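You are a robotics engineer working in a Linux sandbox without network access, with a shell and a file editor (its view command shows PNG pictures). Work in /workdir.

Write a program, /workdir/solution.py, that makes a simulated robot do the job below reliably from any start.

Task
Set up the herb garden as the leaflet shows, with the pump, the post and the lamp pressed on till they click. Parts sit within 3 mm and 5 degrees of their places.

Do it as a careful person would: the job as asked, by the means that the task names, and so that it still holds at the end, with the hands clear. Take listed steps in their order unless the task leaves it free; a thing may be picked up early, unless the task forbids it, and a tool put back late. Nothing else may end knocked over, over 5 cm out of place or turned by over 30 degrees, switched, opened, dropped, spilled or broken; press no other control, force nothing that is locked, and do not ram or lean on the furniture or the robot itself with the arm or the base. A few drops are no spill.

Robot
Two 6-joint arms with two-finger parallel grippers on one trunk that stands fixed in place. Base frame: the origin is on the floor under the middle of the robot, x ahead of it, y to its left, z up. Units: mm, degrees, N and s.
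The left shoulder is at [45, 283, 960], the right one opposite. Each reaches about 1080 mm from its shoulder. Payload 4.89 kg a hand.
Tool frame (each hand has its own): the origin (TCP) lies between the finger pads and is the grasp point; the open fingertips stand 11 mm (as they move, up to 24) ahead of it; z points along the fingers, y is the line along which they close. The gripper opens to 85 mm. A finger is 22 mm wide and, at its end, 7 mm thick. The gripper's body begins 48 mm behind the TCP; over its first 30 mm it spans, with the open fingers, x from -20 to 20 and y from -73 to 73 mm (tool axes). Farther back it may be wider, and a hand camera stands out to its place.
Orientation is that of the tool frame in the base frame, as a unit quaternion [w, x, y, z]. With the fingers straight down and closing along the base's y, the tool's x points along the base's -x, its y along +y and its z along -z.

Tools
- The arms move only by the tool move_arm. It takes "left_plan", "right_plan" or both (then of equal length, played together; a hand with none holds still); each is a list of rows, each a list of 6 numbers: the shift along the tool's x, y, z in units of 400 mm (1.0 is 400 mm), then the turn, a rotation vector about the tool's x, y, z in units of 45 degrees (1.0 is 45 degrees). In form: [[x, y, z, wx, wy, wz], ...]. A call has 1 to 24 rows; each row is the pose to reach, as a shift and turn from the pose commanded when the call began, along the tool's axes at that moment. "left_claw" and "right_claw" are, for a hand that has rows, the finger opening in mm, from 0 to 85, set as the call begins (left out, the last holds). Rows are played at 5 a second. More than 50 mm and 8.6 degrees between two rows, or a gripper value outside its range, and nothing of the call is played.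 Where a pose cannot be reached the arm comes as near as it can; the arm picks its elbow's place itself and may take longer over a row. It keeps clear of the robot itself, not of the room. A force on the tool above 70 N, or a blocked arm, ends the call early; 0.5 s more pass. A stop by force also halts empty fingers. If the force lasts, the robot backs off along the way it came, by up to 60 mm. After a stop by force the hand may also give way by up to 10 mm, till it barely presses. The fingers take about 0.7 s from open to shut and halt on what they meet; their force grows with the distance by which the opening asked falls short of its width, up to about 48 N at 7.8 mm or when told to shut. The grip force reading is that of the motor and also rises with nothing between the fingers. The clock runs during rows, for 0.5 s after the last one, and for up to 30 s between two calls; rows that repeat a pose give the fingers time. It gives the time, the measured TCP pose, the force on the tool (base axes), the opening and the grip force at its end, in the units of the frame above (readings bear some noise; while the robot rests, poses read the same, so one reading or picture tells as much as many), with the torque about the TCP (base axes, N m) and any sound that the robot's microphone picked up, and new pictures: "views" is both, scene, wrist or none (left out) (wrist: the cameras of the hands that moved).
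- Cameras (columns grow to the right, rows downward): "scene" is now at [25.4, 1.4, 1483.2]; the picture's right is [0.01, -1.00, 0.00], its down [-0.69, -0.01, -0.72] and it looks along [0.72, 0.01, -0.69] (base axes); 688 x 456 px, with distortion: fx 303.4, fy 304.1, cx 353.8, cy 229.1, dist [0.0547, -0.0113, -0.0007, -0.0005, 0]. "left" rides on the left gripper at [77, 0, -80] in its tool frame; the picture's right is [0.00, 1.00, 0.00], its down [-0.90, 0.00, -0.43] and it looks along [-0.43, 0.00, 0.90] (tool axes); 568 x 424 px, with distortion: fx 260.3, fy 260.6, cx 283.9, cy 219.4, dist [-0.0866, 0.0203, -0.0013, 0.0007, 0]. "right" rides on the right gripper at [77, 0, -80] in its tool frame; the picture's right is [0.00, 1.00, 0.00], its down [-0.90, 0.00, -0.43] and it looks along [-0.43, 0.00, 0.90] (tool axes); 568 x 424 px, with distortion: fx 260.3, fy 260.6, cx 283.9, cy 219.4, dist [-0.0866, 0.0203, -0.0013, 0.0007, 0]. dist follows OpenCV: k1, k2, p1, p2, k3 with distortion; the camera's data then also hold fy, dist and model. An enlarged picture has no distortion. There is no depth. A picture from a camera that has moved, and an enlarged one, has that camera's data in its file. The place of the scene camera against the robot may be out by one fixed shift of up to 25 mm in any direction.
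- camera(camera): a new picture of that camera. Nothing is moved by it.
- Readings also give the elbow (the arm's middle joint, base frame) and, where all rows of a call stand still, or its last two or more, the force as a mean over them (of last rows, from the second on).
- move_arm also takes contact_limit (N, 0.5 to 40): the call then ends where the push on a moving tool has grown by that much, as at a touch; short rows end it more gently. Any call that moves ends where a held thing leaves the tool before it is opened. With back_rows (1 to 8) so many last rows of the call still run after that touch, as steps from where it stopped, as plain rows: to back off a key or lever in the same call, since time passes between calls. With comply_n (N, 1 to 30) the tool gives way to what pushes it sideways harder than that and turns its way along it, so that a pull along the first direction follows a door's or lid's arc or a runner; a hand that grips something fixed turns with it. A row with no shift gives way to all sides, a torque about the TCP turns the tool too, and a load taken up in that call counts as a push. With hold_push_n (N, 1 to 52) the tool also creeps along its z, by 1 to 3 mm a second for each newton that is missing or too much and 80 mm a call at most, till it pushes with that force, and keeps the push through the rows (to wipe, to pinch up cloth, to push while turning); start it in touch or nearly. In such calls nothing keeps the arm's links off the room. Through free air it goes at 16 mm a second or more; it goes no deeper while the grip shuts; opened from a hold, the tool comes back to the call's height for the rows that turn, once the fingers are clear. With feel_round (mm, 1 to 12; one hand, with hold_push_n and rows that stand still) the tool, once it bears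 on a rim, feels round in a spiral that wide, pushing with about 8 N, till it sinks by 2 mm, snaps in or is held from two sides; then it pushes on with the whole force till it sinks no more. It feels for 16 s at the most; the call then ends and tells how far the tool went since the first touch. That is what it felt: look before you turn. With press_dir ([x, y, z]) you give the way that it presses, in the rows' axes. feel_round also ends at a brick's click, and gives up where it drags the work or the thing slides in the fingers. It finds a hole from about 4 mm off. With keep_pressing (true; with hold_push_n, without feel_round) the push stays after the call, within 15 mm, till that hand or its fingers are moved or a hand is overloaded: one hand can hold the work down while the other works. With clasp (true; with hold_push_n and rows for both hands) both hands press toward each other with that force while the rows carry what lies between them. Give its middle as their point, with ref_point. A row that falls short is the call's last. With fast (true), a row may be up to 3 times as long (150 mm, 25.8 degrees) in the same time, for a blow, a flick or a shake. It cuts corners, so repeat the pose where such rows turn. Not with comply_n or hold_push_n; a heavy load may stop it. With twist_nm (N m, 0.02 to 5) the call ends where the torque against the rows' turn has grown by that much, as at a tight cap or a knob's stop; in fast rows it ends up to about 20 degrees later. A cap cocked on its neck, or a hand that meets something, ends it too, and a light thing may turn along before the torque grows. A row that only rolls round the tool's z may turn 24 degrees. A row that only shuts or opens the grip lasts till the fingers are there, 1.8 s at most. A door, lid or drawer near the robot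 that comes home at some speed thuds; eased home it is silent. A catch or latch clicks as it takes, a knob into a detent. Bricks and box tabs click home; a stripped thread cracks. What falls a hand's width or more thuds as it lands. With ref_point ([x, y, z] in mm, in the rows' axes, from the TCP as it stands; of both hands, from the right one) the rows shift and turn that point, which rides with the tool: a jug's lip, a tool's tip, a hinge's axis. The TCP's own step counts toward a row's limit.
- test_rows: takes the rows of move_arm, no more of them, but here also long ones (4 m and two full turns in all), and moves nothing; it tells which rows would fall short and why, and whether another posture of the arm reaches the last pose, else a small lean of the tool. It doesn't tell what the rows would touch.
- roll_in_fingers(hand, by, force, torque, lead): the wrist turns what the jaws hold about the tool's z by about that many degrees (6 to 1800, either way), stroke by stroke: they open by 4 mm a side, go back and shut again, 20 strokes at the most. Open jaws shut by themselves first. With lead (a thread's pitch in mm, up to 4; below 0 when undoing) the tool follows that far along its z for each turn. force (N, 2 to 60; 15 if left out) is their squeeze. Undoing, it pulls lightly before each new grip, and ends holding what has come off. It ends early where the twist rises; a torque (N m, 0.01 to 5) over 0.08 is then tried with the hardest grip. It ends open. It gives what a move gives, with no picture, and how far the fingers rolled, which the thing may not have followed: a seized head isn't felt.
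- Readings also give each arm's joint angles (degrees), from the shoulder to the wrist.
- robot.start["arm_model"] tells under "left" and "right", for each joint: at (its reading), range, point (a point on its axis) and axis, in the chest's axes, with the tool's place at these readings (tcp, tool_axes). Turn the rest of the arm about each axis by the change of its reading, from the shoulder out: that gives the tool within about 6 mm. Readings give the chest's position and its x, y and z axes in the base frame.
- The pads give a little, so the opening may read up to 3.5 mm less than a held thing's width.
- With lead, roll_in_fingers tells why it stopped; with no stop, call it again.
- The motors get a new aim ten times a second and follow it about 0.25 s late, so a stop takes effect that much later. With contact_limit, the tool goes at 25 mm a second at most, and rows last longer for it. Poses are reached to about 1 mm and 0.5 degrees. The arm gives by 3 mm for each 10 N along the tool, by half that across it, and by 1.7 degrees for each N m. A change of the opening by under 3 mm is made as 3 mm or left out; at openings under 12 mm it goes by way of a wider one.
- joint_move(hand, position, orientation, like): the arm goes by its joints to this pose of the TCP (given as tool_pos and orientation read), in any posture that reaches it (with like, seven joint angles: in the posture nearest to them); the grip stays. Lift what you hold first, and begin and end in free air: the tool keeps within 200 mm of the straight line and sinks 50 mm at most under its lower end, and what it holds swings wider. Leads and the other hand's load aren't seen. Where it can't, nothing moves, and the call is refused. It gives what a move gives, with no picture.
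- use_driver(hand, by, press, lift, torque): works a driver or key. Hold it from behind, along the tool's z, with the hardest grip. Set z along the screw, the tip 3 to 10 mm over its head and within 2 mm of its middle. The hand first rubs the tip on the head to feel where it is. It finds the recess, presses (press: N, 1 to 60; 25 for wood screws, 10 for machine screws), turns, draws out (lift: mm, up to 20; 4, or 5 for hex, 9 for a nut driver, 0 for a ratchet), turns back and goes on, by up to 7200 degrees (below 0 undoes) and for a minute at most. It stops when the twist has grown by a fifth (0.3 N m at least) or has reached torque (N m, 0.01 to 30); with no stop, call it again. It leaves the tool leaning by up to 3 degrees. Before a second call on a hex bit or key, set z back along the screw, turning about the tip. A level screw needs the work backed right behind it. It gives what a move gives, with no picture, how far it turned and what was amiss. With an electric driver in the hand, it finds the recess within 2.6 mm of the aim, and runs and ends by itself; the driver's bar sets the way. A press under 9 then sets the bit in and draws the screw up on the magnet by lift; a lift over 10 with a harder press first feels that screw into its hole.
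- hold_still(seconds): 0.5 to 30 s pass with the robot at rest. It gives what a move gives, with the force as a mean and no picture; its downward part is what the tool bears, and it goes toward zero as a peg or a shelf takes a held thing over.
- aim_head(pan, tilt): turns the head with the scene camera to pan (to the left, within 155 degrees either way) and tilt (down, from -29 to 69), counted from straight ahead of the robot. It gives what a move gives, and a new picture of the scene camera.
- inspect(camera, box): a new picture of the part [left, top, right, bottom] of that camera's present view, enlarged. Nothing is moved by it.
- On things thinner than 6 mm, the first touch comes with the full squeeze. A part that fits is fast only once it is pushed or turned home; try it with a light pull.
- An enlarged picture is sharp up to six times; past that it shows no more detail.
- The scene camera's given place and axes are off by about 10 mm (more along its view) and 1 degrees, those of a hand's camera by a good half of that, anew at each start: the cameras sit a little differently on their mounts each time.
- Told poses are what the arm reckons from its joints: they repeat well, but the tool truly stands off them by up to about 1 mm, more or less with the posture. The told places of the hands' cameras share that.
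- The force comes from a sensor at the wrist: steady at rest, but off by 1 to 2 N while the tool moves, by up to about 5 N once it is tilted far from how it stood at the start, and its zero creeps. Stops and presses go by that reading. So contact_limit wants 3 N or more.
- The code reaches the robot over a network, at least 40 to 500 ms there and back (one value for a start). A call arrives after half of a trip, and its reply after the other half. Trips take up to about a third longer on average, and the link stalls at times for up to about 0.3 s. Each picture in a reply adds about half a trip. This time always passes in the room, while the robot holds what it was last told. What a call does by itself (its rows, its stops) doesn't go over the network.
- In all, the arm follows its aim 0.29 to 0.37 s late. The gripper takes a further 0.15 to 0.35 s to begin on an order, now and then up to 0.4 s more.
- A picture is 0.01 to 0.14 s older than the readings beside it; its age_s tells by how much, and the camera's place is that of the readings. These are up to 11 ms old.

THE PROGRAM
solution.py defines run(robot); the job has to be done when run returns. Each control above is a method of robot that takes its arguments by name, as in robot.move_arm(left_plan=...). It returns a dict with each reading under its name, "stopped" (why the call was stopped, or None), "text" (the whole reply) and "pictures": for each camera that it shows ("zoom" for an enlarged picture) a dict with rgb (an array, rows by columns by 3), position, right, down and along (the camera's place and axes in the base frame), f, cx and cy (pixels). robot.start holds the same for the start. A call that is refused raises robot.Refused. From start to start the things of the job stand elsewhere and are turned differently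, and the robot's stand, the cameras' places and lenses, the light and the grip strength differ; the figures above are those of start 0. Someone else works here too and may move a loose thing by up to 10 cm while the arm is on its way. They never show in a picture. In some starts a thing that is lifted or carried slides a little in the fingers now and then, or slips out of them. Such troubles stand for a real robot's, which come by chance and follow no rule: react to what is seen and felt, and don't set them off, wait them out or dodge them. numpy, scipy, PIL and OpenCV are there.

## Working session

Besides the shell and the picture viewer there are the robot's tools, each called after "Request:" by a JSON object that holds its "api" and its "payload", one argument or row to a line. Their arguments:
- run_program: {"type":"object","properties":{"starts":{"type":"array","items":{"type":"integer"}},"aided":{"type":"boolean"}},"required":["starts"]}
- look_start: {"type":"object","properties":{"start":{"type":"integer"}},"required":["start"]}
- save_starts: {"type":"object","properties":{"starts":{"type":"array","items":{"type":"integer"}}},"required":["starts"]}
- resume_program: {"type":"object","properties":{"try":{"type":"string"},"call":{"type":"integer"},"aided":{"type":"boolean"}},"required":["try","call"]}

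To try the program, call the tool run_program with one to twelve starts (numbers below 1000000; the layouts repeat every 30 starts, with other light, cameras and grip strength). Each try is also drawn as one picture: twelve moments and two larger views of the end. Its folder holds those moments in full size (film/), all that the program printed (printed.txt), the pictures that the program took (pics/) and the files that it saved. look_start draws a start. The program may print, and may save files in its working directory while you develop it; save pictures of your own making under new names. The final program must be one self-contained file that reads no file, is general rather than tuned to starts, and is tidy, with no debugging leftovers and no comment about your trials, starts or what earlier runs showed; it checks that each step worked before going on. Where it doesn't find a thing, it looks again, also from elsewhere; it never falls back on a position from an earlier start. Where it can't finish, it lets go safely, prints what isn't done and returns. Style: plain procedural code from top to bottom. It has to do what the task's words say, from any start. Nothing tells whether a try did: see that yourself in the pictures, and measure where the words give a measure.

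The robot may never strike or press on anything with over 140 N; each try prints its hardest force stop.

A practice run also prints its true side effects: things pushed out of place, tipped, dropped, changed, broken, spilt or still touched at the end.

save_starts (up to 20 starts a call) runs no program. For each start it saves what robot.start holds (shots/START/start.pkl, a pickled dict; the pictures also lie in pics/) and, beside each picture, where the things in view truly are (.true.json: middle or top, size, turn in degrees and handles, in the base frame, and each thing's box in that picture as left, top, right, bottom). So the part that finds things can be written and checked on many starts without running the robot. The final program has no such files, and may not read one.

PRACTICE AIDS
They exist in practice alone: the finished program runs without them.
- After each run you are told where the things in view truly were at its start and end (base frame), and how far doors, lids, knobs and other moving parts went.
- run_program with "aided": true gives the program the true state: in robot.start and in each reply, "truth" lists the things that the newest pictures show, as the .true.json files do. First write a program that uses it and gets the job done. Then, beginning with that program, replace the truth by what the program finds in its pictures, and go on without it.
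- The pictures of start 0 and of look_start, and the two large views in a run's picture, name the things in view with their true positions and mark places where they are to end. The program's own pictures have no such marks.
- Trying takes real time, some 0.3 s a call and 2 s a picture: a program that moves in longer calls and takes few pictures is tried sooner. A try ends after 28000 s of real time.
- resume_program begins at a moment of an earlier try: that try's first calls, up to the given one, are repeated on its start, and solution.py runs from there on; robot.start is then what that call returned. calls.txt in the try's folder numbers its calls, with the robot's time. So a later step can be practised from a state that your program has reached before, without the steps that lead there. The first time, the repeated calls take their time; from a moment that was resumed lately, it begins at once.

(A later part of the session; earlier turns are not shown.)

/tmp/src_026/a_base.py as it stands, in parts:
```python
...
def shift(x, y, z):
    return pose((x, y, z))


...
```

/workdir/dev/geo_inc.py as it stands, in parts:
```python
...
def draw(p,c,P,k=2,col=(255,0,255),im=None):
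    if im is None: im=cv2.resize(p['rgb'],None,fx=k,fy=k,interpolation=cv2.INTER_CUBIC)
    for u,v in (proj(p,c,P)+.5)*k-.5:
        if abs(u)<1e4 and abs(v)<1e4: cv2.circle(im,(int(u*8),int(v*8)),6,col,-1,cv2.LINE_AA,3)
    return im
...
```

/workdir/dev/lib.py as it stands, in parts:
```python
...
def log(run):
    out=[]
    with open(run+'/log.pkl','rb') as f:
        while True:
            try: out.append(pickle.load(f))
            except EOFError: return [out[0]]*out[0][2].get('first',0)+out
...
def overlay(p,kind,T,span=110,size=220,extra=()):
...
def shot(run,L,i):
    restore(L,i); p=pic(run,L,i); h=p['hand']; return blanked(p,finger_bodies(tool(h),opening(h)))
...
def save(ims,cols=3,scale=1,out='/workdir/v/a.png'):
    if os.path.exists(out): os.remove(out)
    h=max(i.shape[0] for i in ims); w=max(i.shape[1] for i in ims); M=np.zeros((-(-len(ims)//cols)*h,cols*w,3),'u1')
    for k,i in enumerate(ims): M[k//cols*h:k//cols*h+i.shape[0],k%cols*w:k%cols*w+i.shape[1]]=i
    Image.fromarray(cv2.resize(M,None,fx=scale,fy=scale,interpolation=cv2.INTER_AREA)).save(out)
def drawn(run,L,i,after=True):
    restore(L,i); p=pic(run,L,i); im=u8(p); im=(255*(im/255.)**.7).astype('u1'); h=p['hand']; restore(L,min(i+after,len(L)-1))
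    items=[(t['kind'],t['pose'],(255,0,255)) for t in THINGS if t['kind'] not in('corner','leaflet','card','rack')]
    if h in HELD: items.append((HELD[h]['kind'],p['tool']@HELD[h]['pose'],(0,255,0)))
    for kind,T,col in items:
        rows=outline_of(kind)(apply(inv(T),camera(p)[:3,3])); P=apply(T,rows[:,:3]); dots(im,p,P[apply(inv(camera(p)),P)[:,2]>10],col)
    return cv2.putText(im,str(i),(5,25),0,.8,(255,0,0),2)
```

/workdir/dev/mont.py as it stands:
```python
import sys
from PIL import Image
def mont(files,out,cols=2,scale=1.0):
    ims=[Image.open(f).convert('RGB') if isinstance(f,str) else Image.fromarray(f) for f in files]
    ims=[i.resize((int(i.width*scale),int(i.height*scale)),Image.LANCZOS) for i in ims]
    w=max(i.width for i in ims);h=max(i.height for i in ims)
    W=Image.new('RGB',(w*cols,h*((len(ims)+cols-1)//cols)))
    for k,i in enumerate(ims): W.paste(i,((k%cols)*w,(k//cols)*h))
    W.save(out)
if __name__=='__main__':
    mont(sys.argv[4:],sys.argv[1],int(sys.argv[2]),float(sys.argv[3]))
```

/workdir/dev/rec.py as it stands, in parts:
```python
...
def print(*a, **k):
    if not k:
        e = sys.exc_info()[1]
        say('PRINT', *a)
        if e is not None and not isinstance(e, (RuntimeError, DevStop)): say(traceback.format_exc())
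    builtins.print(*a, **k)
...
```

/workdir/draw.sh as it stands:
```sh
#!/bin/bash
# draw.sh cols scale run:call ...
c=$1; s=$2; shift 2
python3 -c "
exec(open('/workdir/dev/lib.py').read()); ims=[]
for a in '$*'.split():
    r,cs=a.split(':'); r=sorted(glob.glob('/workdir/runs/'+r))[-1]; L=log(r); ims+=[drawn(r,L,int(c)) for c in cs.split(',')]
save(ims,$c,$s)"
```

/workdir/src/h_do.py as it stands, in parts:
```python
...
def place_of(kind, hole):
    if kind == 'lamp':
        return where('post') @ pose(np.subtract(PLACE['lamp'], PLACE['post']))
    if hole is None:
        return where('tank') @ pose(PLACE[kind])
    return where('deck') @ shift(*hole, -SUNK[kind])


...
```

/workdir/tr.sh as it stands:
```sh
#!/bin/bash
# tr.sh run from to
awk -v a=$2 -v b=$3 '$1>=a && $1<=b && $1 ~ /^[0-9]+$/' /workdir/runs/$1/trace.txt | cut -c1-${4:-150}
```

Request:
{"api": "run_program", "payload": {
  "starts": [63,64,66,70,74,76,83,88]
}}

```text
start 63: the program ran to its end; ended at 1072 s after 455 calls; force stops 0; side effects: none; picture: runs/027_start63/film.png
truly, at the start (base frame, mm): garden tank middle [723.0, 79.0, 777.0], turned -175.0 degrees; planting deck middle [689.0, 404.0, 756.0], turned -88.0 degrees; green pod basket middle [799.0, -421.0, 759.0], turned 120.0 degrees; peat plug middle [627.0, -117.0, 762.0], turned 73.0 degrees; pod dome middle [743.0, -123.0, 765.0], turned -176.0 degrees; green pod basket middle [624.0, -268.0, 759.0], turned 65.0 degrees; peat plug middle [628.0, -316.0, 762.0], turned -176.0 degrees; pod dome middle [853.0, -158.0, 765.0], turned -3.0 degrees; green pod basket middle [675.0, -284.0, 764.0], turned -90.0 degrees; peat plug middle [612.0, -209.0, 762.0], turned -43.0 degrees; pod dome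 middle [930.0, -162.0, 747.0], turned 70.0 degrees; yellow pod basket middle [675.0, -176.0, 764.0], turned -90.0 degrees; peat plug middle [730.0, -284.0, 767.0], turned -90.0 degrees; pod dome middle [792.0, -284.0, 765.0], turned -90.0 degrees; yellow pod basket middle [675.0, -338.0, 764.0], turned -90.0 degrees; peat plug middle [730.0, -338.0, 767.0], turned -90.0 degrees
truly, at the end (base frame, mm): garden tank middle [718.0, 75.0, 777.0], turned -175.0 degrees; planting deck middle [717.0, 90.0, 831.0], turned -175.0 degrees; green pod basket middle [804.0, 73.0, 810.0], turned 153.0 degrees; peat plug middle [674.0, 113.0, 817.0], turned 89.0 degrees; pod dome middle [720.0, 65.0, 846.0], turned -142.0 degrees; green pod basket middle [720.0, 65.0, 810.0], turned 54.0 degrees; peat plug middle [804.0, 73.0, 817.0], turned -131.0 degrees; pod dome middle [804.0, 73.0, 846.0], turned 100.0 degrees; green pod basket middle [634.0, 58.0, 810.0], turned -56.0 degrees; peat plug middle [634.0, 59.0, 817.0], turned -22.0 degrees; pod dome middle [634.0, 58.0, 846.0], turned 89.0 degrees; yellow pod basket middle [673.0, 113.0, 810.0], turned -67.0 degrees; peat plug middle [757.0, 119.0, 817.0], turned -69.0 degrees; pod dome middle [756.0, 118.0, 846.0], turned -47.0 degrees; yellow pod basket middle [757.0, 118.0, 810.0], turned -56.0 degrees; peat plug middle [720.0, 65.0, 817.0], turned -55.0 degrees
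Trying again, as the left hand does not get hold of the dome
Trying again, as the dome has slipped out of the right hand
Trying again, as no loose dome is to be seen
Trying again, as no loose dome is to be seen
Trying again, as no loose dome is to be seen
Trying again, as no loose dome is to be seen
Stopped, as the dome could not be fitted. Not fitted: dome, cap, post, lamp.
cpu 74

start 64: the program ran to its end; ended at 1006 s after 407 calls; force stops 0; side effects: none; picture: runs/027_start64/film.png
truly, at the start (base frame, mm): garden tank middle [791.0, -6.0, 777.0], turned -178.0 degrees; planting deck middle [723.0, 266.0, 756.0], turned -76.0 degrees; green pod basket middle [660.0, -177.0, 759.0], turned -36.0 degrees; peat plug middle [730.0, -222.0, 767.0], turned -90.0 degrees; pod dome middle [792.0, -222.0, 765.0], turned -90.0 degrees; green pod basket middle [608.0, -318.0, 759.0], turned -120.0 degrees; peat plug middle [730.0, -276.0, 767.0], turned -90.0 degrees; pod dome middle [792.0, -276.0, 765.0], turned -90.0 degrees; green pod basket middle [675.0, -384.0, 764.0], turned -90.0 degrees; peat plug middle [730.0, -330.0, 767.0], turned -90.0 degrees; pod dome middle [670.0, -297.0, 765.0], turned 171.0 degrees; yellow pod basket middle [617.0, -377.0, 759.0], turned 176.0 degrees; peat plug middle [608.0, -261.0, 762.0], turned 10.0 degrees; pod dome middle [746.0, -411.0, 765.0], turned 179.0 degrees; yellow pod basket middle [675.0, -438.0, 764.0], turned -90.0 degrees; peat plug middle [687.0, -488.0, 762.0], turned 146.0 degrees
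truly, at the end (base frame, mm): garden tank middle [767.0, -9.0, 777.0], turned -178.0 degrees; planting deck middle [766.0, 5.0, 831.0], turned -178.0 degrees; green pod basket middle [851.0, -17.0, 810.0], turned -124.0 degrees; peat plug middle [807.0, 32.0, 817.0], turned -75.0 degrees; pod dome middle [850.0, -17.0, 846.0], turned -148.0 degrees; green pod basket middle [766.0, -20.0, 810.0], turned -73.0 degrees; peat plug middle [766.0, -20.0, 817.0], turned -73.0 degrees; pod dome middle [681.0, -21.0, 846.0], turned -74.0 degrees; green pod basket middle [681.0, -21.0, 810.0], turned -55.0 degrees; peat plug middle [681.0, -21.0, 817.0], turned -58.0 degrees; pod dome middle [807.0, 31.0, 846.0], turned -173.0 degrees; yellow pod basket middle [807.0, 32.0, 810.0], turned -155.0 degrees; peat plug middle [851.0, -17.0, 817.0], turned -53.0 degrees; pod dome middle [766.0, -20.0, 846.0], turned -119.0 degrees; yellow pod basket middle [722.0, 30.0, 810.0], turned -53.0 degrees; peat plug middle [721.0, 30.0, 817.0], turned -156.0 degrees
The herb garden is set up.
cpu 59

start 66: the program ran to its end; ended at 260 s after 116 calls; force stops 0; side effects: none; picture: runs/027_start66/film.png
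truly, at the start (base frame, mm): garden tank middle [769.0, 29.0, 777.0], turned -82.0 degrees; planting deck middle [692.0, 395.0, 756.0], turned -92.0 degrees; green pod basket middle [611.0, -204.0, 743.0], turned 67.0 degrees; peat plug middle [730.0, -172.0, 767.0], turned -90.0 degrees; pod dome middle [830.0, -155.0, 765.0], turned -90.0 degrees; green pod basket middle [675.0, -280.0, 764.0], turned -90.0 degrees; peat plug middle [604.0, -235.0, 762.0], turned -69.0 degrees; pod dome middle [609.0, -295.0, 747.0], turned 115.0 degrees; green pod basket middle [675.0, -334.0, 764.0], turned -90.0 degrees; peat plug middle [932.0, -222.0, 762.0], turned 44.0 degrees; pod dome middle [741.0, -246.0, 765.0], turned 77.0 degrees; yellow pod basket middle [675.0, -226.0, 764.0], turned -90.0 degrees; peat plug middle [606.0, -364.0, 762.0], turned -120.0 degrees; pod dome middle [792.0, -334.0, 765.0], turned -90.0 degrees; yellow pod basket middle [706.0, -438.0, 759.0], turned -145.0 degrees; peat plug middle [625.0, -423.0, 762.0], turned -90.0 degrees
truly, at the end (base frame, mm): garden tank middle [769.0, 29.0, 777.0], turned -82.0 degrees; planting deck middle [692.0, 395.0, 756.0], turned -92.0 degrees; green pod basket middle [611.0, -204.0, 743.0], turned 67.0 degrees; peat plug middle [730.0, -172.0, 767.0], turned -90.0 degrees; pod dome middle [830.0, -155.0, 765.0], turned -90.0 degrees; green pod basket middle [675.0, -280.0, 764.0], turned -90.0 degrees; peat plug middle [604.0, -235.0, 762.0], turned -69.0 degrees; pod dome middle [609.0, -295.0, 747.0], turned 115.0 degrees; green pod basket middle [675.0, -334.0, 764.0], turned -90.0 degrees; peat plug middle [932.0, -222.0, 762.0], turned 44.0 degrees; pod dome middle [741.0, -246.0, 765.0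], turned 77.0 degrees; yellow pod basket middle [675.0, -226.0, 764.0], turned -90.0 degrees; peat plug middle [606.0, -364.0, 762.0], turned -120.0 degrees; pod dome middle [792.0, -334.0, 765.0], turned -90.0 degrees; yellow pod basket middle [706.0, -438.0, 759.0], turned -145.0 degrees; peat plug middle [625.0, -423.0, 762.0], turned -90.0 degrees
Trying again, as the pump has slipped out of the left hand
Trying again, as no loose pump is to be seen
dev stop
cpu 41

start 70: the program ran to its end; ended at 1041 s after 367 calls; force stops 0; side effects: none; picture: runs/027_start70/film.png
truly, at the start (base frame, mm): garden tank middle [903.0, 104.0, 777.0], turned 18.0 degrees; planting deck middle [753.0, 435.0, 756.0], turned -93.0 degrees; green pod basket middle [725.0, -122.0, 764.0], turned -90.0 degrees; peat plug middle [780.0, -122.0, 767.0], turned -90.0 degrees; pod dome middle [842.0, -122.0, 765.0], turned -90.0 degrees; green pod basket middle [958.0, -161.0, 759.0], turned 99.0 degrees; peat plug middle [683.0, -156.0, 762.0], turned 84.0 degrees; pod dome middle [730.0, -214.0, 765.0], turned -74.0 degrees; green pod basket middle [725.0, -284.0, 764.0], turned -90.0 degrees; peat plug middle [780.0, -176.0, 767.0], turned -161.0 degrees; pod dome middle [842.0, -230.0, 765.0], turned -90.0 degrees; yellow pod basket middle [670.0, -264.0, 759.0], turned -173.0 degrees; peat plug middle [780.0, -284.0, 767.0], turned -90.0 degrees; pod dome middle [900.0, -173.0, 765.0], turned -90.0 degrees; yellow pod basket middle [725.0, -338.0, 764.0], turned -90.0 degrees; peat plug middle [676.0, -378.0, 762.0], turned 127.0 degrees
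truly, at the end (base frame, mm): garden tank middle [809.0, 66.0, 777.0], turned 2.0 degrees; planting deck middle [810.0, 52.0, 831.0], turned 3.0 degrees; green pod basket middle [809.0, 76.0, 810.0], turned 180.0 degrees; peat plug middle [895.0, 79.0, 817.0], turned 138.0 degrees; pod dome middle [809.0, 76.0, 846.0], turned -177.0 degrees; green pod basket middle [894.0, 79.0, 810.0], turned 132.0 degrees; peat plug middle [854.0, 28.0, 817.0], turned -23.0 degrees; pod dome middle [769.0, 23.0, 846.0], turned -56.0 degrees; green pod basket middle [724.0, 71.0, 810.0], turned -59.0 degrees; peat plug middle [769.0, 23.0, 817.0], turned -140.0 degrees; pod dome middle [724.0, 72.0, 846.0], turned -72.0 degrees; yellow pod basket middle [769.0, 23.0, 810.0], turned -158.0 degrees; peat plug middle [809.0, 77.0, 817.0], turned -178.0 degrees; pod dome middle [853.0, 27.0, 846.0], turned -72.0 degrees; yellow pod basket middle [854.0, 28.0, 810.0], turned 167.0 degrees; peat plug middle [724.0, 72.0, 817.0], turned 150.0 degrees
The herb garden is set up.
cpu 53

start 74: the program ran to its end; ended at 369 s after 137 calls; force stops 0; side effects: none; picture: runs/027_start74/film.png
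truly, at the start (base frame, mm): garden tank middle [812.0, 54.0, 777.0], turned -177.0 degrees; planting deck middle [742.0, 306.0, 756.0], turned -84.0 degrees; green pod basket middle [677.0, -140.0, 759.0], turned 67.0 degrees; peat plug middle [780.0, -172.0, 767.0], turned -90.0 degrees; pod dome middle [842.0, -172.0, 765.0], turned -90.0 degrees; green pod basket middle [725.0, -280.0, 764.0], turned -90.0 degrees; peat plug middle [665.0, -283.0, 762.0], turned 53.0 degrees; pod dome middle [842.0, -226.0, 765.0], turned -90.0 degrees; green pod basket middle [725.0, -334.0, 764.0], turned -90.0 degrees; peat plug middle [780.0, -280.0, 767.0], turned -90.0 degrees; pod dome middle [842.0, -280.0, 765.0], turned -90.0 degrees; yellow pod basket middle [670.0, -201.0, 759.0], turned 136.0 degrees; peat plug middle [965.0, -243.0, 762.0], turned 108.0 degrees; pod dome middle [667.0, -346.0, 747.0], turned 101.0 degrees; yellow pod basket middle [711.0, -434.0, 759.0], turned 82.0 degrees; peat plug middle [780.0, -388.0, 767.0], turned -90.0 degrees
truly, at the end (base frame, mm): garden tank middle [816.0, 34.0, 777.0], turned -177.0 degrees; planting deck middle [742.0, 306.0, 756.0], turned -84.0 degrees; green pod basket middle [677.0, -140.0, 759.0], turned 67.0 degrees; peat plug middle [780.0, -172.0, 767.0], turned -90.0 degrees; pod dome middle [842.0, -172.0, 765.0], turned -90.0 degrees; green pod basket middle [725.0, -280.0, 764.0], turned -90.0 degrees; peat plug middle [665.0, -283.0, 762.0], turned 53.0 degrees; pod dome middle [842.0, -226.0, 765.0], turned -90.0 degrees; green pod basket middle [725.0, -334.0, 764.0], turned -90.0 degrees; peat plug middle [780.0, -280.0, 767.0], turned -90.0 degrees; pod dome middle [842.0, -280.0, 765.0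], turned -90.0 degrees; yellow pod basket middle [670.0, -201.0, 759.0], turned 136.0 degrees; peat plug middle [965.0, -243.0, 762.0], turned 108.0 degrees; pod dome middle [667.0, -346.0, 747.0], turned 101.0 degrees; yellow pod basket middle [711.0, -434.0, 759.0], turned 82.0 degrees; peat plug middle [780.0, -388.0, 767.0], turned -90.0 degrees
Stopped, as the pump could not be fitted. Not fitted: pump, deck, green, green, green, yellow, yellow, plug, plug, plug, plug, plug, dome, dome, dome, dome, dome, cap, post, lamp.
cpu 39

start 76: the program ran to its end; ended at 281 s after 117 calls; force stops 0; side effects: none; picture: runs/027_start76/film.png
truly, at the start (base frame, mm): garden tank middle [896.0, 85.0, 777.0], turned -23.0 degrees; planting deck middle [760.0, 419.0, 756.0], turned -81.0 degrees; green pod basket middle [680.0, -102.0, 759.0], turned 143.0 degrees; peat plug middle [780.0, -122.0, 767.0], turned -90.0 degrees; pod dome middle [842.0, -122.0, 765.0], turned -90.0 degrees; green pod basket middle [725.0, -230.0, 764.0], turned -90.0 degrees; peat plug middle [780.0, -176.0, 767.0], turned -90.0 degrees; pod dome middle [842.0, -176.0, 765.0], turned -90.0 degrees; green pod basket middle [660.0, -241.0, 759.0], turned 63.0 degrees; peat plug middle [780.0, -230.0, 767.0], turned -90.0 degrees; pod dome middle [918.0, -176.0, 765.0], turned -161.0 degrees; yellow pod basket middle [725.0, -176.0, 764.0], turned -90.0 degrees; peat plug middle [650.0, -291.0, 762.0], turned 44.0 degrees; pod dome middle [842.0, -284.0, 765.0], turned -90.0 degrees; yellow pod basket middle [678.0, -345.0, 759.0], turned -55.0 degrees; peat plug middle [810.0, -388.0, 762.0], turned 177.0 degrees
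truly, at the end (base frame, mm): garden tank middle [829.0, 46.0, 777.0], turned 7.0 degrees; planting deck middle [760.0, 419.0, 756.0], turned -81.0 degrees; green pod basket middle [680.0, -102.0, 759.0], turned 143.0 degrees; peat plug middle [780.0, -122.0, 767.0], turned -90.0 degrees; pod dome middle [842.0, -122.0, 765.0], turned -90.0 degrees; green pod basket middle [725.0, -230.0, 764.0], turned -90.0 degrees; peat plug middle [780.0, -176.0, 767.0], turned -90.0 degrees; pod dome middle [842.0, -176.0, 765.0], turned -90.0 degrees; green pod basket middle [660.0, -241.0, 759.0], turned 63.0 degrees; peat plug middle [780.0, -230.0, 767.0], turned -90.0 degrees; pod dome middle [918.0, -176.0, 765.0], turned -161.0 degrees; yellow pod basket middle [725.0, -176.0, 764.0], turned -90.0 degrees; peat plug middle [650.0, -291.0, 762.0], turned 44.0 degrees; pod dome middle [842.0, -284.0, 765.0], turned -90.0 degrees; yellow pod basket middle [678.0, -345.0, 759.0], turned -55.0 degrees; peat plug middle [810.0, -388.0, 762.0], turned 177.0 degrees
Trying again, as the pump has slipped out of the right hand
Trying again, as the pump has slipped out of the right hand
dev stop
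cpu 41

start 83: the program ran to its end; ended at 917 s after 390 calls; force stops 0; side effects: none; picture: runs/027_start83/film.png
truly, at the start (base frame, mm): garden tank middle [803.0, 122.0, 777.0], turned 179.0 degrees; planting deck middle [726.0, 434.0, 756.0], turned -91.0 degrees; green pod basket middle [725.0, -122.0, 764.0], turned -90.0 degrees; peat plug middle [779.0, -81.0, 762.0], turned -118.0 degrees; pod dome middle [887.0, -2.0, 747.0], turned -163.0 degrees; green pod basket middle [725.0, -230.0, 764.0], turned -90.0 degrees; peat plug middle [1002.0, -194.0, 762.0], turned -91.0 degrees; pod dome middle [842.0, -176.0, 765.0], turned -90.0 degrees; green pod basket middle [725.0, -284.0, 764.0], turned -90.0 degrees; peat plug middle [670.0, -150.0, 762.0], turned 69.0 degrees; pod dome middle [655.0, -252.0, 747.0], turned -37.0 degrees; yellow pod basket middle [725.0, -176.0, 764.0], turned -90.0 degrees; peat plug middle [780.0, -284.0, 767.0], turned -90.0 degrees; pod dome middle [942.0, -184.0, 765.0], turned -8.0 degrees; yellow pod basket middle [697.0, -389.0, 759.0], turned 40.0 degrees; peat plug middle [676.0, -331.0, 762.0], turned -12.0 degrees
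truly, at the end (base frame, mm): garden tank middle [797.0, 121.0, 777.0], turned 178.0 degrees; planting deck middle [797.0, 136.0, 831.0], turned 178.0 degrees; green pod basket middle [881.0, 110.0, 810.0], turned 120.0 degrees; peat plug middle [840.0, 160.0, 817.0], turned -109.0 degrees; pod dome middle [754.0, 162.0, 846.0], turned 148.0 degrees; green pod basket middle [796.0, 112.0, 810.0], turned 131.0 degrees; peat plug middle [753.0, 163.0, 817.0], turned -63.0 degrees; pod dome middle [795.0, 111.0, 846.0], turned 173.0 degrees; green pod basket middle [711.0, 114.0, 810.0], turned -62.0 degrees; peat plug middle [711.0, 114.0, 817.0], turned 78.0 degrees; pod dome middle [881.0, 110.0, 846.0], turned -159.0 degrees; yellow pod basket middle [840.0, 161.0, 810.0], turned 144.0 degrees; peat plug middle [881.0, 110.0, 817.0], turned 149.0 degrees; pod dome middle [834.0, 155.0, 852.0], turned 95.0 degrees; yellow pod basket middle [754.0, 163.0, 810.0], turned 87.0 degrees; peat plug middle [796.0, 112.0, 817.0], turned 14.0 degrees
The herb garden is set up.
cpu 65

start 88: the program ran to its end; ended at 282 s after 100 calls; force stops 0; side effects: none; picture: runs/027_start88/film.png
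truly, at the start (base frame, mm): garden tank middle [810.0, -23.0, 777.0], turned -102.0 degrees; planting deck middle [768.0, 323.0, 756.0], turned -80.0 degrees; green pod basket middle [725.0, -222.0, 764.0], turned -90.0 degrees; peat plug middle [780.0, -222.0, 767.0], turned -90.0 degrees; pod dome middle [842.0, -222.0, 765.0], turned -90.0 degrees; green pod basket middle [671.0, -394.0, 759.0], turned 167.0 degrees; peat plug middle [780.0, -276.0, 767.0], turned -90.0 degrees; pod dome middle [842.0, -276.0, 765.0], turned -90.0 degrees; green pod basket middle [725.0, -384.0, 764.0], turned -90.0 degrees; peat plug middle [663.0, -318.0, 762.0], turned -146.0 degrees; pod dome middle [842.0, -330.0, 765.0], turned -90.0 degrees; yellow pod basket middle [667.0, -261.0, 759.0], turned -173.0 degrees; peat plug middle [780.0, -384.0, 767.0], turned -90.0 degrees; pod dome middle [842.0, -384.0, 765.0], turned -90.0 degrees; yellow pod basket middle [769.0, -487.0, 759.0], turned 140.0 degrees; peat plug middle [780.0, -438.0, 767.0], turned -90.0 degrees
truly, at the end (base frame, mm): garden tank middle [810.0, -23.0, 777.0], turned -102.0 degrees; planting deck middle [768.0, 323.0, 756.0], turned -80.0 degrees; green pod basket middle [727.0, -223.0, 764.0], turned -89.0 degrees; peat plug middle [782.0, -222.0, 767.0], turned -89.0 degrees; pod dome middle [844.0, -221.0, 765.0], turned -89.0 degrees; green pod basket middle [671.0, -394.0, 759.0], turned 167.0 degrees; peat plug middle [783.0, -276.0, 767.0], turned -89.0 degrees; pod dome middle [845.0, -275.0, 765.0], turned -89.0 degrees; green pod basket middle [729.0, -385.0, 764.0], turned -89.0 degrees; peat plug middle [663.0, -318.0, 762.0], turned -146.0 degrees; pod dome middle [845.0, -329.0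, 765.0], turned -89.0 degrees; yellow pod basket middle [667.0, -261.0, 759.0], turned -173.0 degrees; peat plug middle [784.0, -384.0, 767.0], turned -89.0 degrees; pod dome middle [846.0, -383.0, 765.0], turned -89.0 degrees; yellow pod basket middle [769.0, -487.0, 759.0], turned 140.0 degrees; peat plug middle [785.0, -438.0, 767.0], turned -89.0 degrees
dev stop
cpu 42
```

```bash
cd /workdir; for s in 66 76; do echo == $s; sed -n '/fit pump/,$p' runs/027_start$s/trace.txt | cut -c1-135 | head -42; done
```

```text
== 66
 25   40 fit pump None
 25   40  =choose [right pump<833.6 -342.6 768.8 y-16.3 t89.8>] 
 25   40  pick right pump<833.6 -342.6 768.8 y-16.3 t89.8> <713.2 121.7 743.7 y-81.4 t0.0>
 31   70   =fit_loose True pump<834.3 -342.9 766.2 y-16.1 t89.7> s0.70 b0.77
 33   76   =fit_loose True pump<834.3 -343.2 765.4 y-16.6 t89.0> s0.69 b0.78
 35   82   =clasp True <857.2 -350.0 783.3 y163.7 t157.0> F[-0.8  0.4  0.5] w32.8 g49
 36   85  =pick True 
 36   85  hand_over right <713.2 121.7 743.7 y-81.4 t0.0>
 37   85   =fit_load 0.81 pump<14.9 0.0 25.8 y-179.8 t113.9>
 37   85   =meeting [<790.0 -199.6 901.9 y63.2 t34.8> <0.0 0.0 72.9 y45.0 t180.0> 28.00] 
 46  112   =clasp True <781.8 -154.4 959.8 y116.3 t141.2> F[0.5 0.  0.5] w28.1 g49
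 48  117  =hand_over left 
 48  117  insert left pump None
 52  126    =fit_load 0.83 pump<-0.5 0.1 73.7 y44.9 t179.9>
 52  126    =fit_garden True [<889.8 405.4 758.2 y78.0 t12.1> 0.82]
 52  126      ! move_arm stopped=row 4 (left hand): the held thing left the tool;  [array([713.2, 120. , 842.3])] heard=None
 53  129  PRINT Trying again, as the pump has slipped out of the left hand
 53  129  search left pump [713.2 120.  842.3]
 53  129   seen_near left pump [713.2 120.  842.3]
 60  141    =list_parts None [pump<717.7 122.3 805.7 y180.0 t179.8>]
 60  141   =seen_near True 
 60  141  =choose [left pump<717.7 122.3 805.7 y180.0 t179.8>] 
 60  141  pick left pump<717.7 122.3 805.7 y180.0 t179.8> <713.0 120.9 743.7 y-81.6 t0.0>
 65  152   =fit_loose False pump<717.7 122.3 805.7 y180.0 t179.8> s0.29 b0.42
 65  152  =pick False 
 65  152  search left pump [717.8 122.4 771.7]
 65  152   seen_near left pump [717.8 122.4 771.7]
 72  164    =list_parts None [pump<715.2 121.5 738.9 y-0.0 t0.1>]
 72  164   =seen_near True 
 72  164  =choose [left pump<715.2 121.5 738.9 y-0.0 t0.1>] 
 72  164  pick left pump<715.2 121.5 738.9 y-0.0 t0.1> <713.0 120.9 743.7 y-81.6 t0.0>
 74  171   =fit_loose False pump<715.2 121.5 738.9 y-0.0 t0.1> s0.35 b0.32
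 74  171  =pick False 
 74  171  search left pump [715.3 121.5 772.9]
 74  171   seen_near left pump [715.3 121.5 772.9]
 80  182    =list_parts None [pump<716.6 122.5 797.6 y-180.0 t179.9>]
 80  182   =seen_near True 
 80  182  =choose [left pump<716.6 122.5 797.6 y-180.0 t179.9>] 
 80  182  pick left pump<716.6 122.5 797.6 y-180.0 t179.9> <713.0 120.9 743.7 y-81.6 t0.0>
 84  192   =fit_loose False pump<716.6 122.5 797.6 y-180.0 t179.9> s0.45 b0.48
 84  192  =pick False 
 84  192  search left pump [716.7 122.5 763.6]
== 76
 41   92 fit pump None
 41   92  =choose [right pump<979.5 -380.9 746.1 y59.1 t89.0>] 
 41   92  pick right pump<979.5 -380.9 746.1 y59.1 t89.0> <733.9 -6.9 741.3 y7.7 t0.0>
 48  111   =fit_loose True pump<979.6 -381.3 746.1 y72.8 t89.8> s0.71 b0.80
 51  119   =fit_loose True pump<979.5 -381.1 746.6 y-150.0 t90.1> s0.70 b0.76
 53  125   =clasp True <986.2 -365.4 761.4 y-123.6 t170.0> F[ 0.  -0.3 -0.3] w33.3 g48
 54  127  =pick True 
 54  127  hand_over right <733.9 -6.9 741.3 y7.7 t0.0>
 55  127   =fit_load 0.83 pump<16.5 -0.0 15.1 y90.2 t90.0>
 55  127   =meeting [<780.0 -143.0 907.8 y105.4 t50.0> <0.0 0.0 72.9 y45.0 t180.0> 28.00] 
 55  127     ! move_arm stopped=row 6 (right hand): the held thing left the tool; [array([ 961.7, -366.8,  957.1])] heard=None
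 56  134  PRINT Trying again, as the pump has slipped out of the right hand
 56  134  search right pump [ 961.7 -366.8  957.1]
 56  134   seen_near right pump [ 961.7 -366.8  957.1]
 62  144    =list_parts None [pump<987.1 -497.5 746.3 y-88.2 t90.0>]
 62  144   =seen_near True 
 62  144  =choose [right pump<987.1 -497.5 746.3 y-88.2 t90.0>] 
 62  144  pick right pump<987.1 -497.5 746.3 y-88.2 t90.0> <733.9 -6.9 741.3 y7.7 t0.0>
 68  160   =fit_loose True pump<986.5 -497.5 747.0 y31.5 t90.5> s0.68 b0.65
 71  168   =fit_loose True pump<986.3 -497.4 747.2 y26.4 t90.2> s0.68 b0.55
 73  174   =clasp True <969.9 -498.0 764.5 y29.6 t148.3> F[ 0.  -0.1  1.2] w34.0 g48
 74  176  =pick True 
 74  176  hand_over right <733.9 -6.9 741.3 y7.7 t0.0>
 75  176   =fit_load 0.48 pump<17.2 -0.1 16.4 y-70.4 t78.2>
 75  176   =meeting [<789.8 178.2 908.4 y15.4 t54.9> <-0.0 0.0 72.9 y180.0 t180.0> 28.00] 
 76  187     ! move_arm stopped=row 5 (right hand): the held thing left the tool; [array([865.1,  23.3, 995.3])] heard=thud
 77  189  PRINT Trying again, as the pump has slipped out of the right hand
 77  189  search right pump [865.1  23.3 995.3]
 77  189   seen_near right pump [865.1  23.3 995.3]
 84  205    =list_parts None [pump<819.5 72.3 750.8 y1.3 t85.8>]
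 84  205   =seen_near True 
 84  205  =choose [left pump<819.5 72.3 750.8 y1.3 t85.8>] 
 84  205  pick left pump<819.5 72.3 750.8 y1.3 t85.8> <733.9 -6.9 741.3 y7.7 t0.0>
 89  220   =fit_loose False pump<819.5 72.3 750.8 y1.3 t85.8> s0.39 b0.44
 89  220  =pick False 
 89  220  search left pump [853.3  73.9 753.3]
 89  220   seen_near left pump [853.3  73.9 753.3]
 96  234    =list_parts None [pump<881.8 84.9 756.2 y-166.4 t84.5>]
 96  234   =seen_near True 
 96  234  =choose [left pump<881.8 84.9 756.2 y-166.4 t84.5>] 
 96  234  pick left pump<881.8 84.9 756.2 y-166.4 t84.5> <733.9 -6.9 741.3 y7.7 t0.0>
100  240   =fit_loose False pump<881.8 84.9 756.2 y-166.4 t84.5> s0.68 b0.55
```

```bash
cd /workdir; python3 - <<'E'
exec(open('/workdir/dev/lib.py').read())
for s in (66,76):
    L=log('runs/027_start%d'%s); print([i for i,(n,k,d) in enumerate(L) if n=='inspect' and i>50])
E
./draw.sh 4 .68 027_start66:55,57,59,73 027_start76:79,81,83,99
```

```text
[51, 54, 57, 59, 61, 64, 66, 69, 71, 73, 75, 77, 79, 81, 83, 85, 87, 90, 92, 94, 96, 99, 101, 103, 105, 108, 110, 112, 114, 116]
[54, 57, 59, 61, 65, 67, 70, 74, 78, 80, 83, 86, 88, 90, 93, 95, 97, 99, 101, 104, 106, 108, 111, 114]Traceback (most recent call last):
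  File "<string>", line 4, in <module>
    r,cs=a.split(':'); r=sorted(glob.glob('/workdir/runs/'+r))[-1]; L=log(r); ims+=[drawn(r,L,int(c)) for c in cs.split(',')]
                                                                                    ~~~~~^^^^^^^^^^^^
  File "<string>", line 79, in drawn
  File "<string>", line 13, in pic
KeyError: 'zoom'
```

View /workdir/v/a.png

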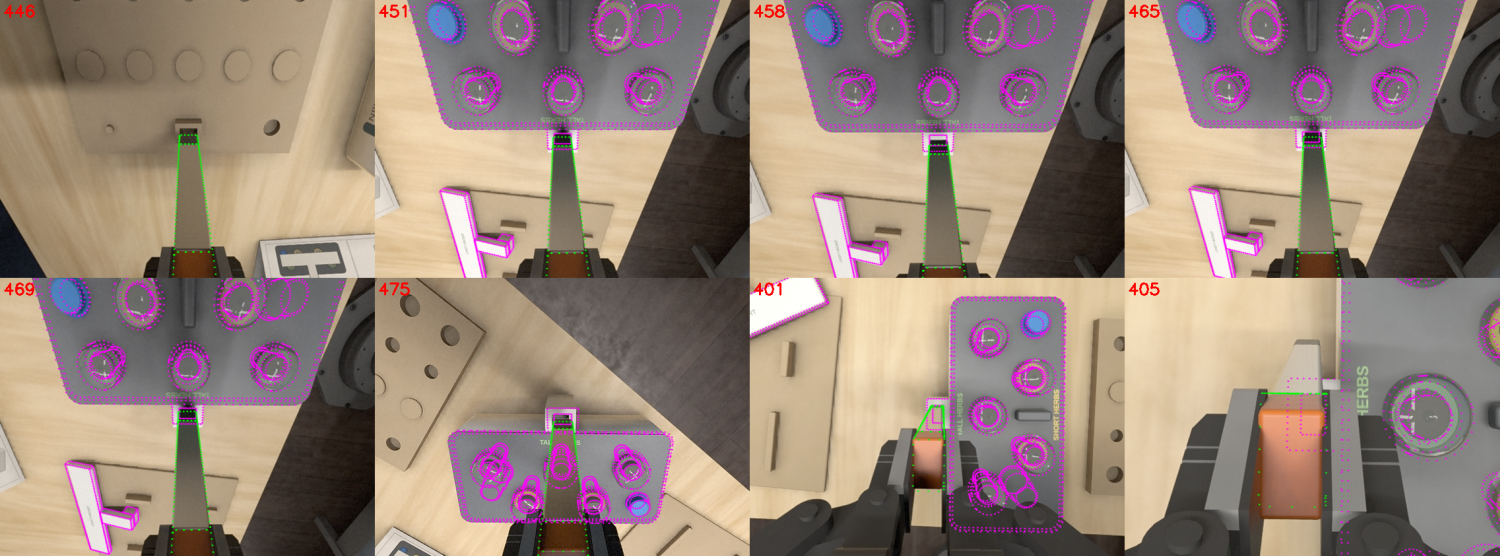

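```bash
cd /workdir; for s in 74 88; do echo == $s; sed -n '/fit pump/,$p' runs/027_start$s/trace.txt | grep -v "seen_near\|search\|choose" | cut -c1-135 | head -24; done
```

```text
== 74
 41  101 fit pump None
 41  101  pick right pump<997.4 -346.8 752.4 y179.8 t70.1> <914.8 80.9 741.9 y-176.8 t0.0>
 47  118   =fit_loose True pump<997.9 -349.4 748.7 y179.6 t71.7> s0.50 b0.69
 50  127   =fit_loose True pump<998.2 -349.5 748.3 y179.3 t72.8> s0.53 b0.71
 52  134   =clasp True <980.2 -353.0 770.8 y178.5 t167.5> F[0.3 0.7 1. ] w33.6 g60
 53  136  =pick True 
 53  136  hand_over right <914.8 80.9 741.9 y-176.8 t0.0>
 54  136   =fit_load 0.83 pump<-15.7 -0.0 28.3 y-23.5 t114.2>
 54  136   =meeting [<780.0 -193.8 898.3 y101.2 t25.8> <8.4 4.9 72.6 y30.0 t156.0> 28.00] 
 63  163   =clasp True <771.2 -154.3 960.8 y142.9 t132.0> F[-0.1  1.1  0.9] w27.5 g60
 65  168  =hand_over left 
 65  168  insert left pump None
 69  180    =fit_load 0.85 pump<20.6 0.0 70.4 y32.3 t156.0>
 69  180    =fit_garden True [<964.9 367.8 760.7 y-20.5 t8.3> 0.81]
 71  182    =fit_load 0.78 pump<20.5 -0.1 70.4 y32.3 t156.0>
 71  182    =fit_seat True [<815.9 48.5 823.9 y-176.9 t0.0> 0.99]
 72  185   =line_up <906.2 76.1 814.7 y-146.9 t156.0> 
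 73  187   =lower 9.37 <906.6 76.0 824.1 y-147.3 t156.1> F[ 1.1  0.  -0.1] w27.5 g60
 74  204   =press None <907.0 76.8 820.2 y-146.7 t155.9> F[-2.5 -1.3  7.4] w27.3 g60
 75  207   =press None <908.7 77.2 819.6 y-145.7 t154.8> F[-1.1  0.7 24.4] w27.3 g60
 76  209   =press None <909.4 77.5 818.2 y-145.7 t154.2> F[-0.1  2.7 31.5] w27.3 g59
 77  212   =press None <909.4 77.7 815.4 y-145.5 t153.8> F[-2.4  3.1 40.2] w27.3 g60
 78  214   =press None <909.4 77.6 814.6 y-145.4 t153.4> F[-5.1  3.8 47.3] w27.3 g60
 79  218  =release <920.4 84.8 742.5 y-175.5 t2.6> <910.1 78.7 838.7 y-145.6 t155.8> F[ 0.3 -0.3 -0.7] w38.0 g0
== 88
 25   47 fit pump None
 25   47  pick right pump<963.7 -323.8 748.5 y131.2 t94.2> <789.9 83.8 742.2 y-102.2 t0.0>
 31   79   =fit_loose True pump<963.3 -322.1 747.5 y137.6 t91.3> s0.61 b0.75
 33   86   =fit_loose True pump<963.2 -322.3 747.1 y-90.7 t89.7> s0.62 b0.73
 36   93  =pick False 
 43  110    =list_parts None [pump<963.3 -321.9 745.5 y134.1 t90.6>]
 43  110  pick right pump<963.3 -321.9 745.5 y134.1 t90.6> <789.9 83.8 742.2 y-102.2 t0.0>
 48  126   =fit_loose True pump<963.5 -321.8 745.8 y-56.0 t88.7> s0.58 b0.70
 50  134   =fit_loose True pump<963.5 -321.9 745.7 y-56.2 t88.8> s0.60 b0.69
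 53  141  =pick False 
 59  157    =list_parts None [pump<963.4 -322.0 746.6 y120.6 t91.0>]
 59  157  pick right pump<963.4 -322.0 746.6 y120.6 t91.0> <789.9 83.8 742.2 y-102.2 t0.0>
 63  167   =fit_loose True pump<963.9 -321.8 745.8 y-18.9 t89.8> s0.68 b0.73
 66  181   =fit_loose True pump<963.9 -321.8 745.9 y22.5 t90.0> s0.63 b0.67
 69  188  =pick False 
 75  204    =list_parts None [pump<963.5 -321.8 746.3 y133.9 t90.7>]
 75  204  pick right pump<963.5 -321.8 746.3 y133.9 t90.7> <789.9 83.8 742.2 y-102.2 t0.0>
 79  214   =fit_loose True pump<963.9 -322.0 745.5 y-68.8 t89.7> s0.70 b0.73
 82  228   =fit_loose True pump<963.9 -322.1 745.5 y-63.7 t89.6> s0.64 b0.67
 85  235  =pick False 
 91  251    =list_parts None [pump<963.1 -322.1 746.0 y134.5 t90.7>]
 91  251  pick right pump<963.1 -322.1 746.0 y134.5 t90.7> <789.9 83.8 742.2 y-102.2 t0.0>
 95  261   =fit_loose True pump<964.1 -322.2 745.7 y-65.5 t89.6> s0.70 b0.73
 98  275   =fit_loose True pump<964.1 -322.2 745.9 y-68.3 t89.7> s0.66 b0.68
```

```bash
cd /workdir; cat > draw.sh <<'E'
#!/bin/bash
# draw.sh cols scale run:call ...   (call is snapped to the last inspect call at or before it)
c=$1; s=$2; shift 2; rm -f /workdir/v/a.png
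python3 -c "
exec(open('/workdir/dev/lib.py').read()); ims=[]
for a in '$*'.split():
    r,cs=a.split(':'); r=sorted(glob.glob('/workdir/runs/'+r))[-1]; L=log(r); ims+=[drawn(r,L,max(i for i in range(min(int(c)+1,len(L))) if L[i][0]=='inspect')) for c in cs.split(',')]
save(ims,$c,$s)"
E
./draw.sh 4 .68 027_start66:54,57,59,73 027_start76:78,80,83,99 027_start88:27,30,32 027_start74:84; ./tr.sh 027_start74 79 100 135
```

```text
 79  218  =release <920.4 84.8 742.5 y-175.5 t2.6> <910.1 78.7 838.7 y-145.6 t155.8> F[ 0.3 -0.3 -0.7] w38.0 g0
 82  226   =press None <913.0 80.0 839.3 y-145.5 t155.3> F[-3.3  0.4 23.3] w0.0 g49
 83  229   =press None <912.7 78.9 839.1 y-145.5 t155.1> F[-5.1  1.2 33.2] w0.0 g50
 84  231   =press None <912.6 78.0 838.9 y-145.5 t155.1> F[-6.   0.6 39.2] w0.0 g50
 85  234   =press None <912.4 77.3 838.8 y-145.4 t154.9> F[-7.7 -0.6 46.9] w0.0 g50
 86  236  =tamp False <914.6 84.1 850.7 y-145.8 t156.3> F[ 1.  -0.1 -0.4] w0.0 g48
 91  246   =fit_garden True [<815.9 48.5 823.9 y-176.9 t0.0> 0.99]
 91  246  =sits None s0.45 [-1.7 -1.2  1.2  0.2 -0.4 -0. ]
 91  246  seen_near left pump [920.4  84.8 742.5]
 97  260   =list_parts None [pump<919.2 82.7 737.4 y-0.0 t0.3>]
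 97  260  =seen_near True 
 97  260  =choose [left pump<919.2 82.7 737.4 y-0.0 t0.3>] 
 97  260  pick left pump<919.2 82.7 737.4 y-0.0 t0.3> <914.1 81.1 742.7 y-176.8 t0.1>
100  271   =fit_loose False pump<919.2 82.7 737.4 y-0.0 t0.3> s0.53 b0.38
100  271  =pick False 
100  271  search left pump [919.4  82.7 771.4]
100  271   seen_near left pump [919.4  82.7 771.4]
```

View /workdir/v/a.png

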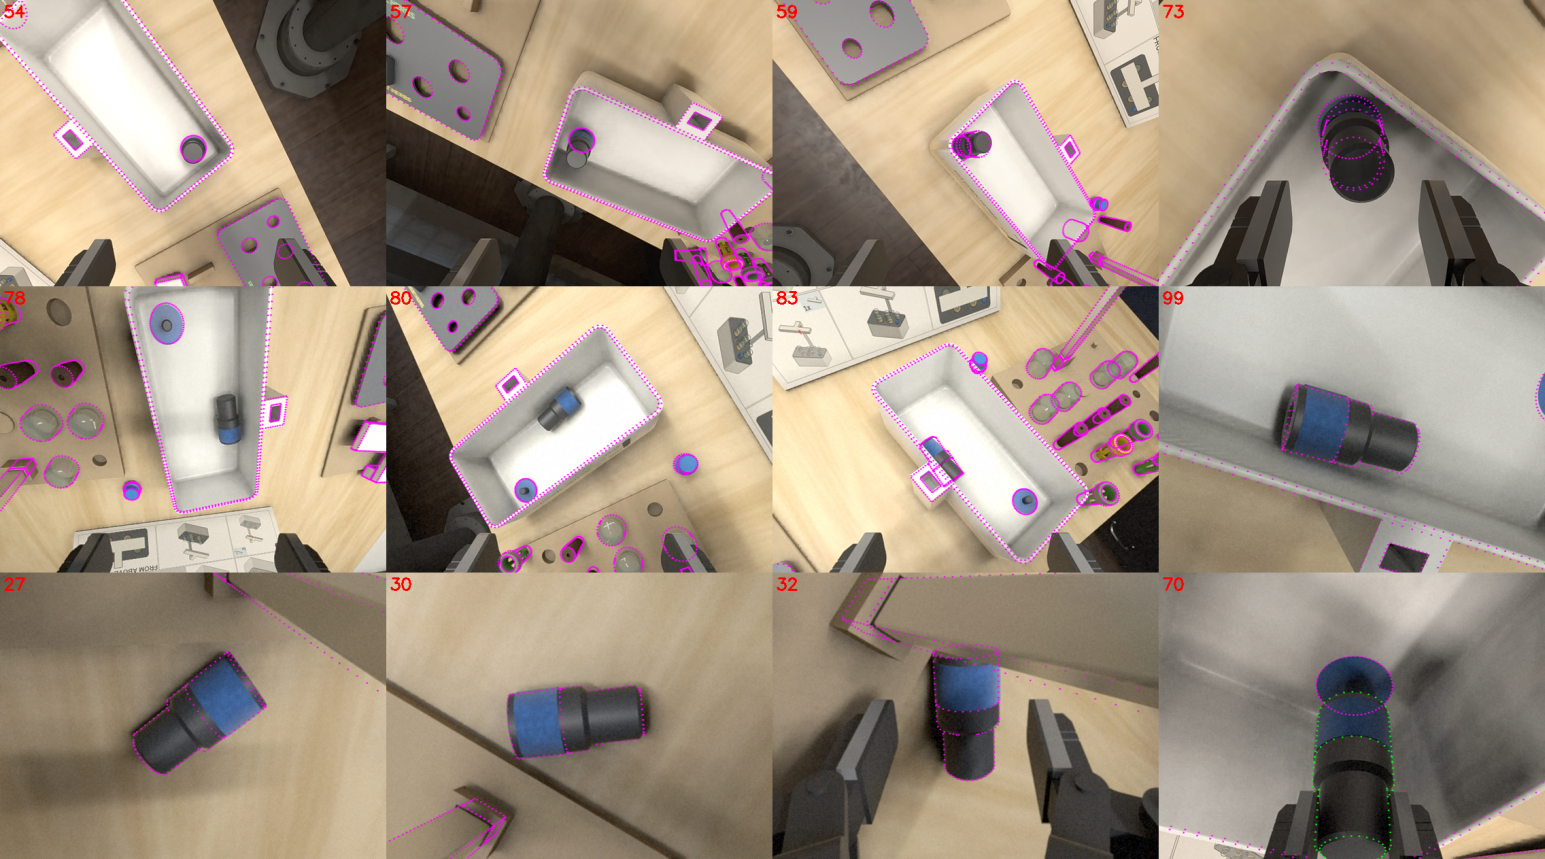

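```bash
cd /workdir; python3 - <<'E'
exec(open('/workdir/dev/lib.py').read())
r='runs/027_start74'; L=log(r)
for i in range(72,87):
    n,k,d=L[i]; print(i,n,{a:b for a,b in k.items() if 'plan' not in a and a!='press_dir'},np.array(d['state']['left_tool_pos']),np.array(d['state']['left_wrist_force']),np.array(d['state']['left_moment']),d['state']['left_opening'],str(d.get('stopped'))[:70])
print(L[73][2]['text'][:400])
ims=[]
for i in range(86,101):
    if L[i][0]=='inspect':
        p=shot(r,L,i); T=place_of('pump',None); ims.append(view:=overlay(dict(p,rgb=255*(p['rgb']/255)**.6),'pump',T@shift(0,0,5.5),120,380))
save(ims,4,1)
E
```

```text
72 move_arm {'contact_limit': 4} [906.6  76.  824.1] [ 1.1  0.  -0.1] [0.03 0.08 0.01] 27.5 stopped in row 6 (left hand): the force on the tool changed by as much
73 move_arm {'hold_push_n': 9, 'feel_round': 3} [907.   76.8 820.2] [-2.5 -1.3  7.4] [-0.02  0.17  0.07] 27.3 None
74 move_arm {'hold_push_n': 24} [908.7  77.2 819.6] [-1.1  0.7 24.4] [0.23 0.09 0.05] 27.3 None
75 move_arm {'hold_push_n': 32} [909.4  77.5 818.2] [-0.1  2.7 31.5] [ 0.35 -0.03  0.04] 27.3 None
76 move_arm {'hold_push_n': 40} [909.4  77.7 815.4] [-2.4  3.1 40.2] [ 0.47 -0.07  0.08] 27.3 None
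77 move_arm {'hold_push_n': 48} [909.4  77.6 814.6] [-5.1  3.8 47.3] [ 0.7  -0.14  0.15] 27.3 None
78 move_arm {'left_claw': 38.0} [910.1  78.7 838.7] [ 0.3 -0.3 -0.7] [ 0.04  0.01 -0.02] 38.0 None
79 move_arm {'left_claw': 0.0} [913.2  80.8 859.3] [ 1.1 -0.4 -1. ] [0.08 0.09 0.01] 0.0 None
80 move_arm {'contact_limit': 3} [912.9  80.6 839.4] [0.8 0.2 0.6] [-0.01  0.09  0.  ] 0.0 stopped in row 13 (left hand): the force on the tool changed by as muc
81 move_arm {'hold_push_n': 24} [913.   80.  839.3] [-3.3  0.4 23.3] [ 0.07  0.26 -0.01] 0.0 None
82 move_arm {'hold_push_n': 32} [912.7  78.9 839.1] [-5.1  1.2 33.2] [ 0.08  0.3  -0.05] 0.0 None
83 move_arm {'hold_push_n': 40} [912.6  78.  838.9] [-6.   0.6 39.2] [ 0.05  0.36 -0.06] 0.0 None
84 move_arm {'hold_push_n': 48} [912.4  77.3 838.8] [-7.7 -0.6 46.9] [ 0.05  0.4  -0.05] 0.0 None
85 move_arm {} [914.6  84.1 850.7] [ 1.  -0.1 -0.4] [0.   0.12 0.01] 0.0 None
86 move_arm {'left_claw': 85.0} [886.2  89.3 913.6] [ 0.8  0.1 -0.3] [-0.03  0.12 -0.02] 85.3 None
time: 204.3
left_tool_pos: [907.0, 76.8, 820.2]
left_orientation: [0.2, -0.28, 0.937, 0.059]
left_wrist_force: [-2.5, -1.3, 7.4]
left_mean force: [1.1, -0.65, 7.17]
left_moment: [-0.02, 0.17, 0.07]
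left_opening: 27.3
left_gripper_force: 59.8
left_joint angles: [18.5, 64.7, 0.0, 44.3, 124.5, 108.6, 49.2]
left_elbow: [422.0, 291.0, 1142.0]
right_tool_pos: [489.7, -339.7, 1090.4]
right_orientation: [
```

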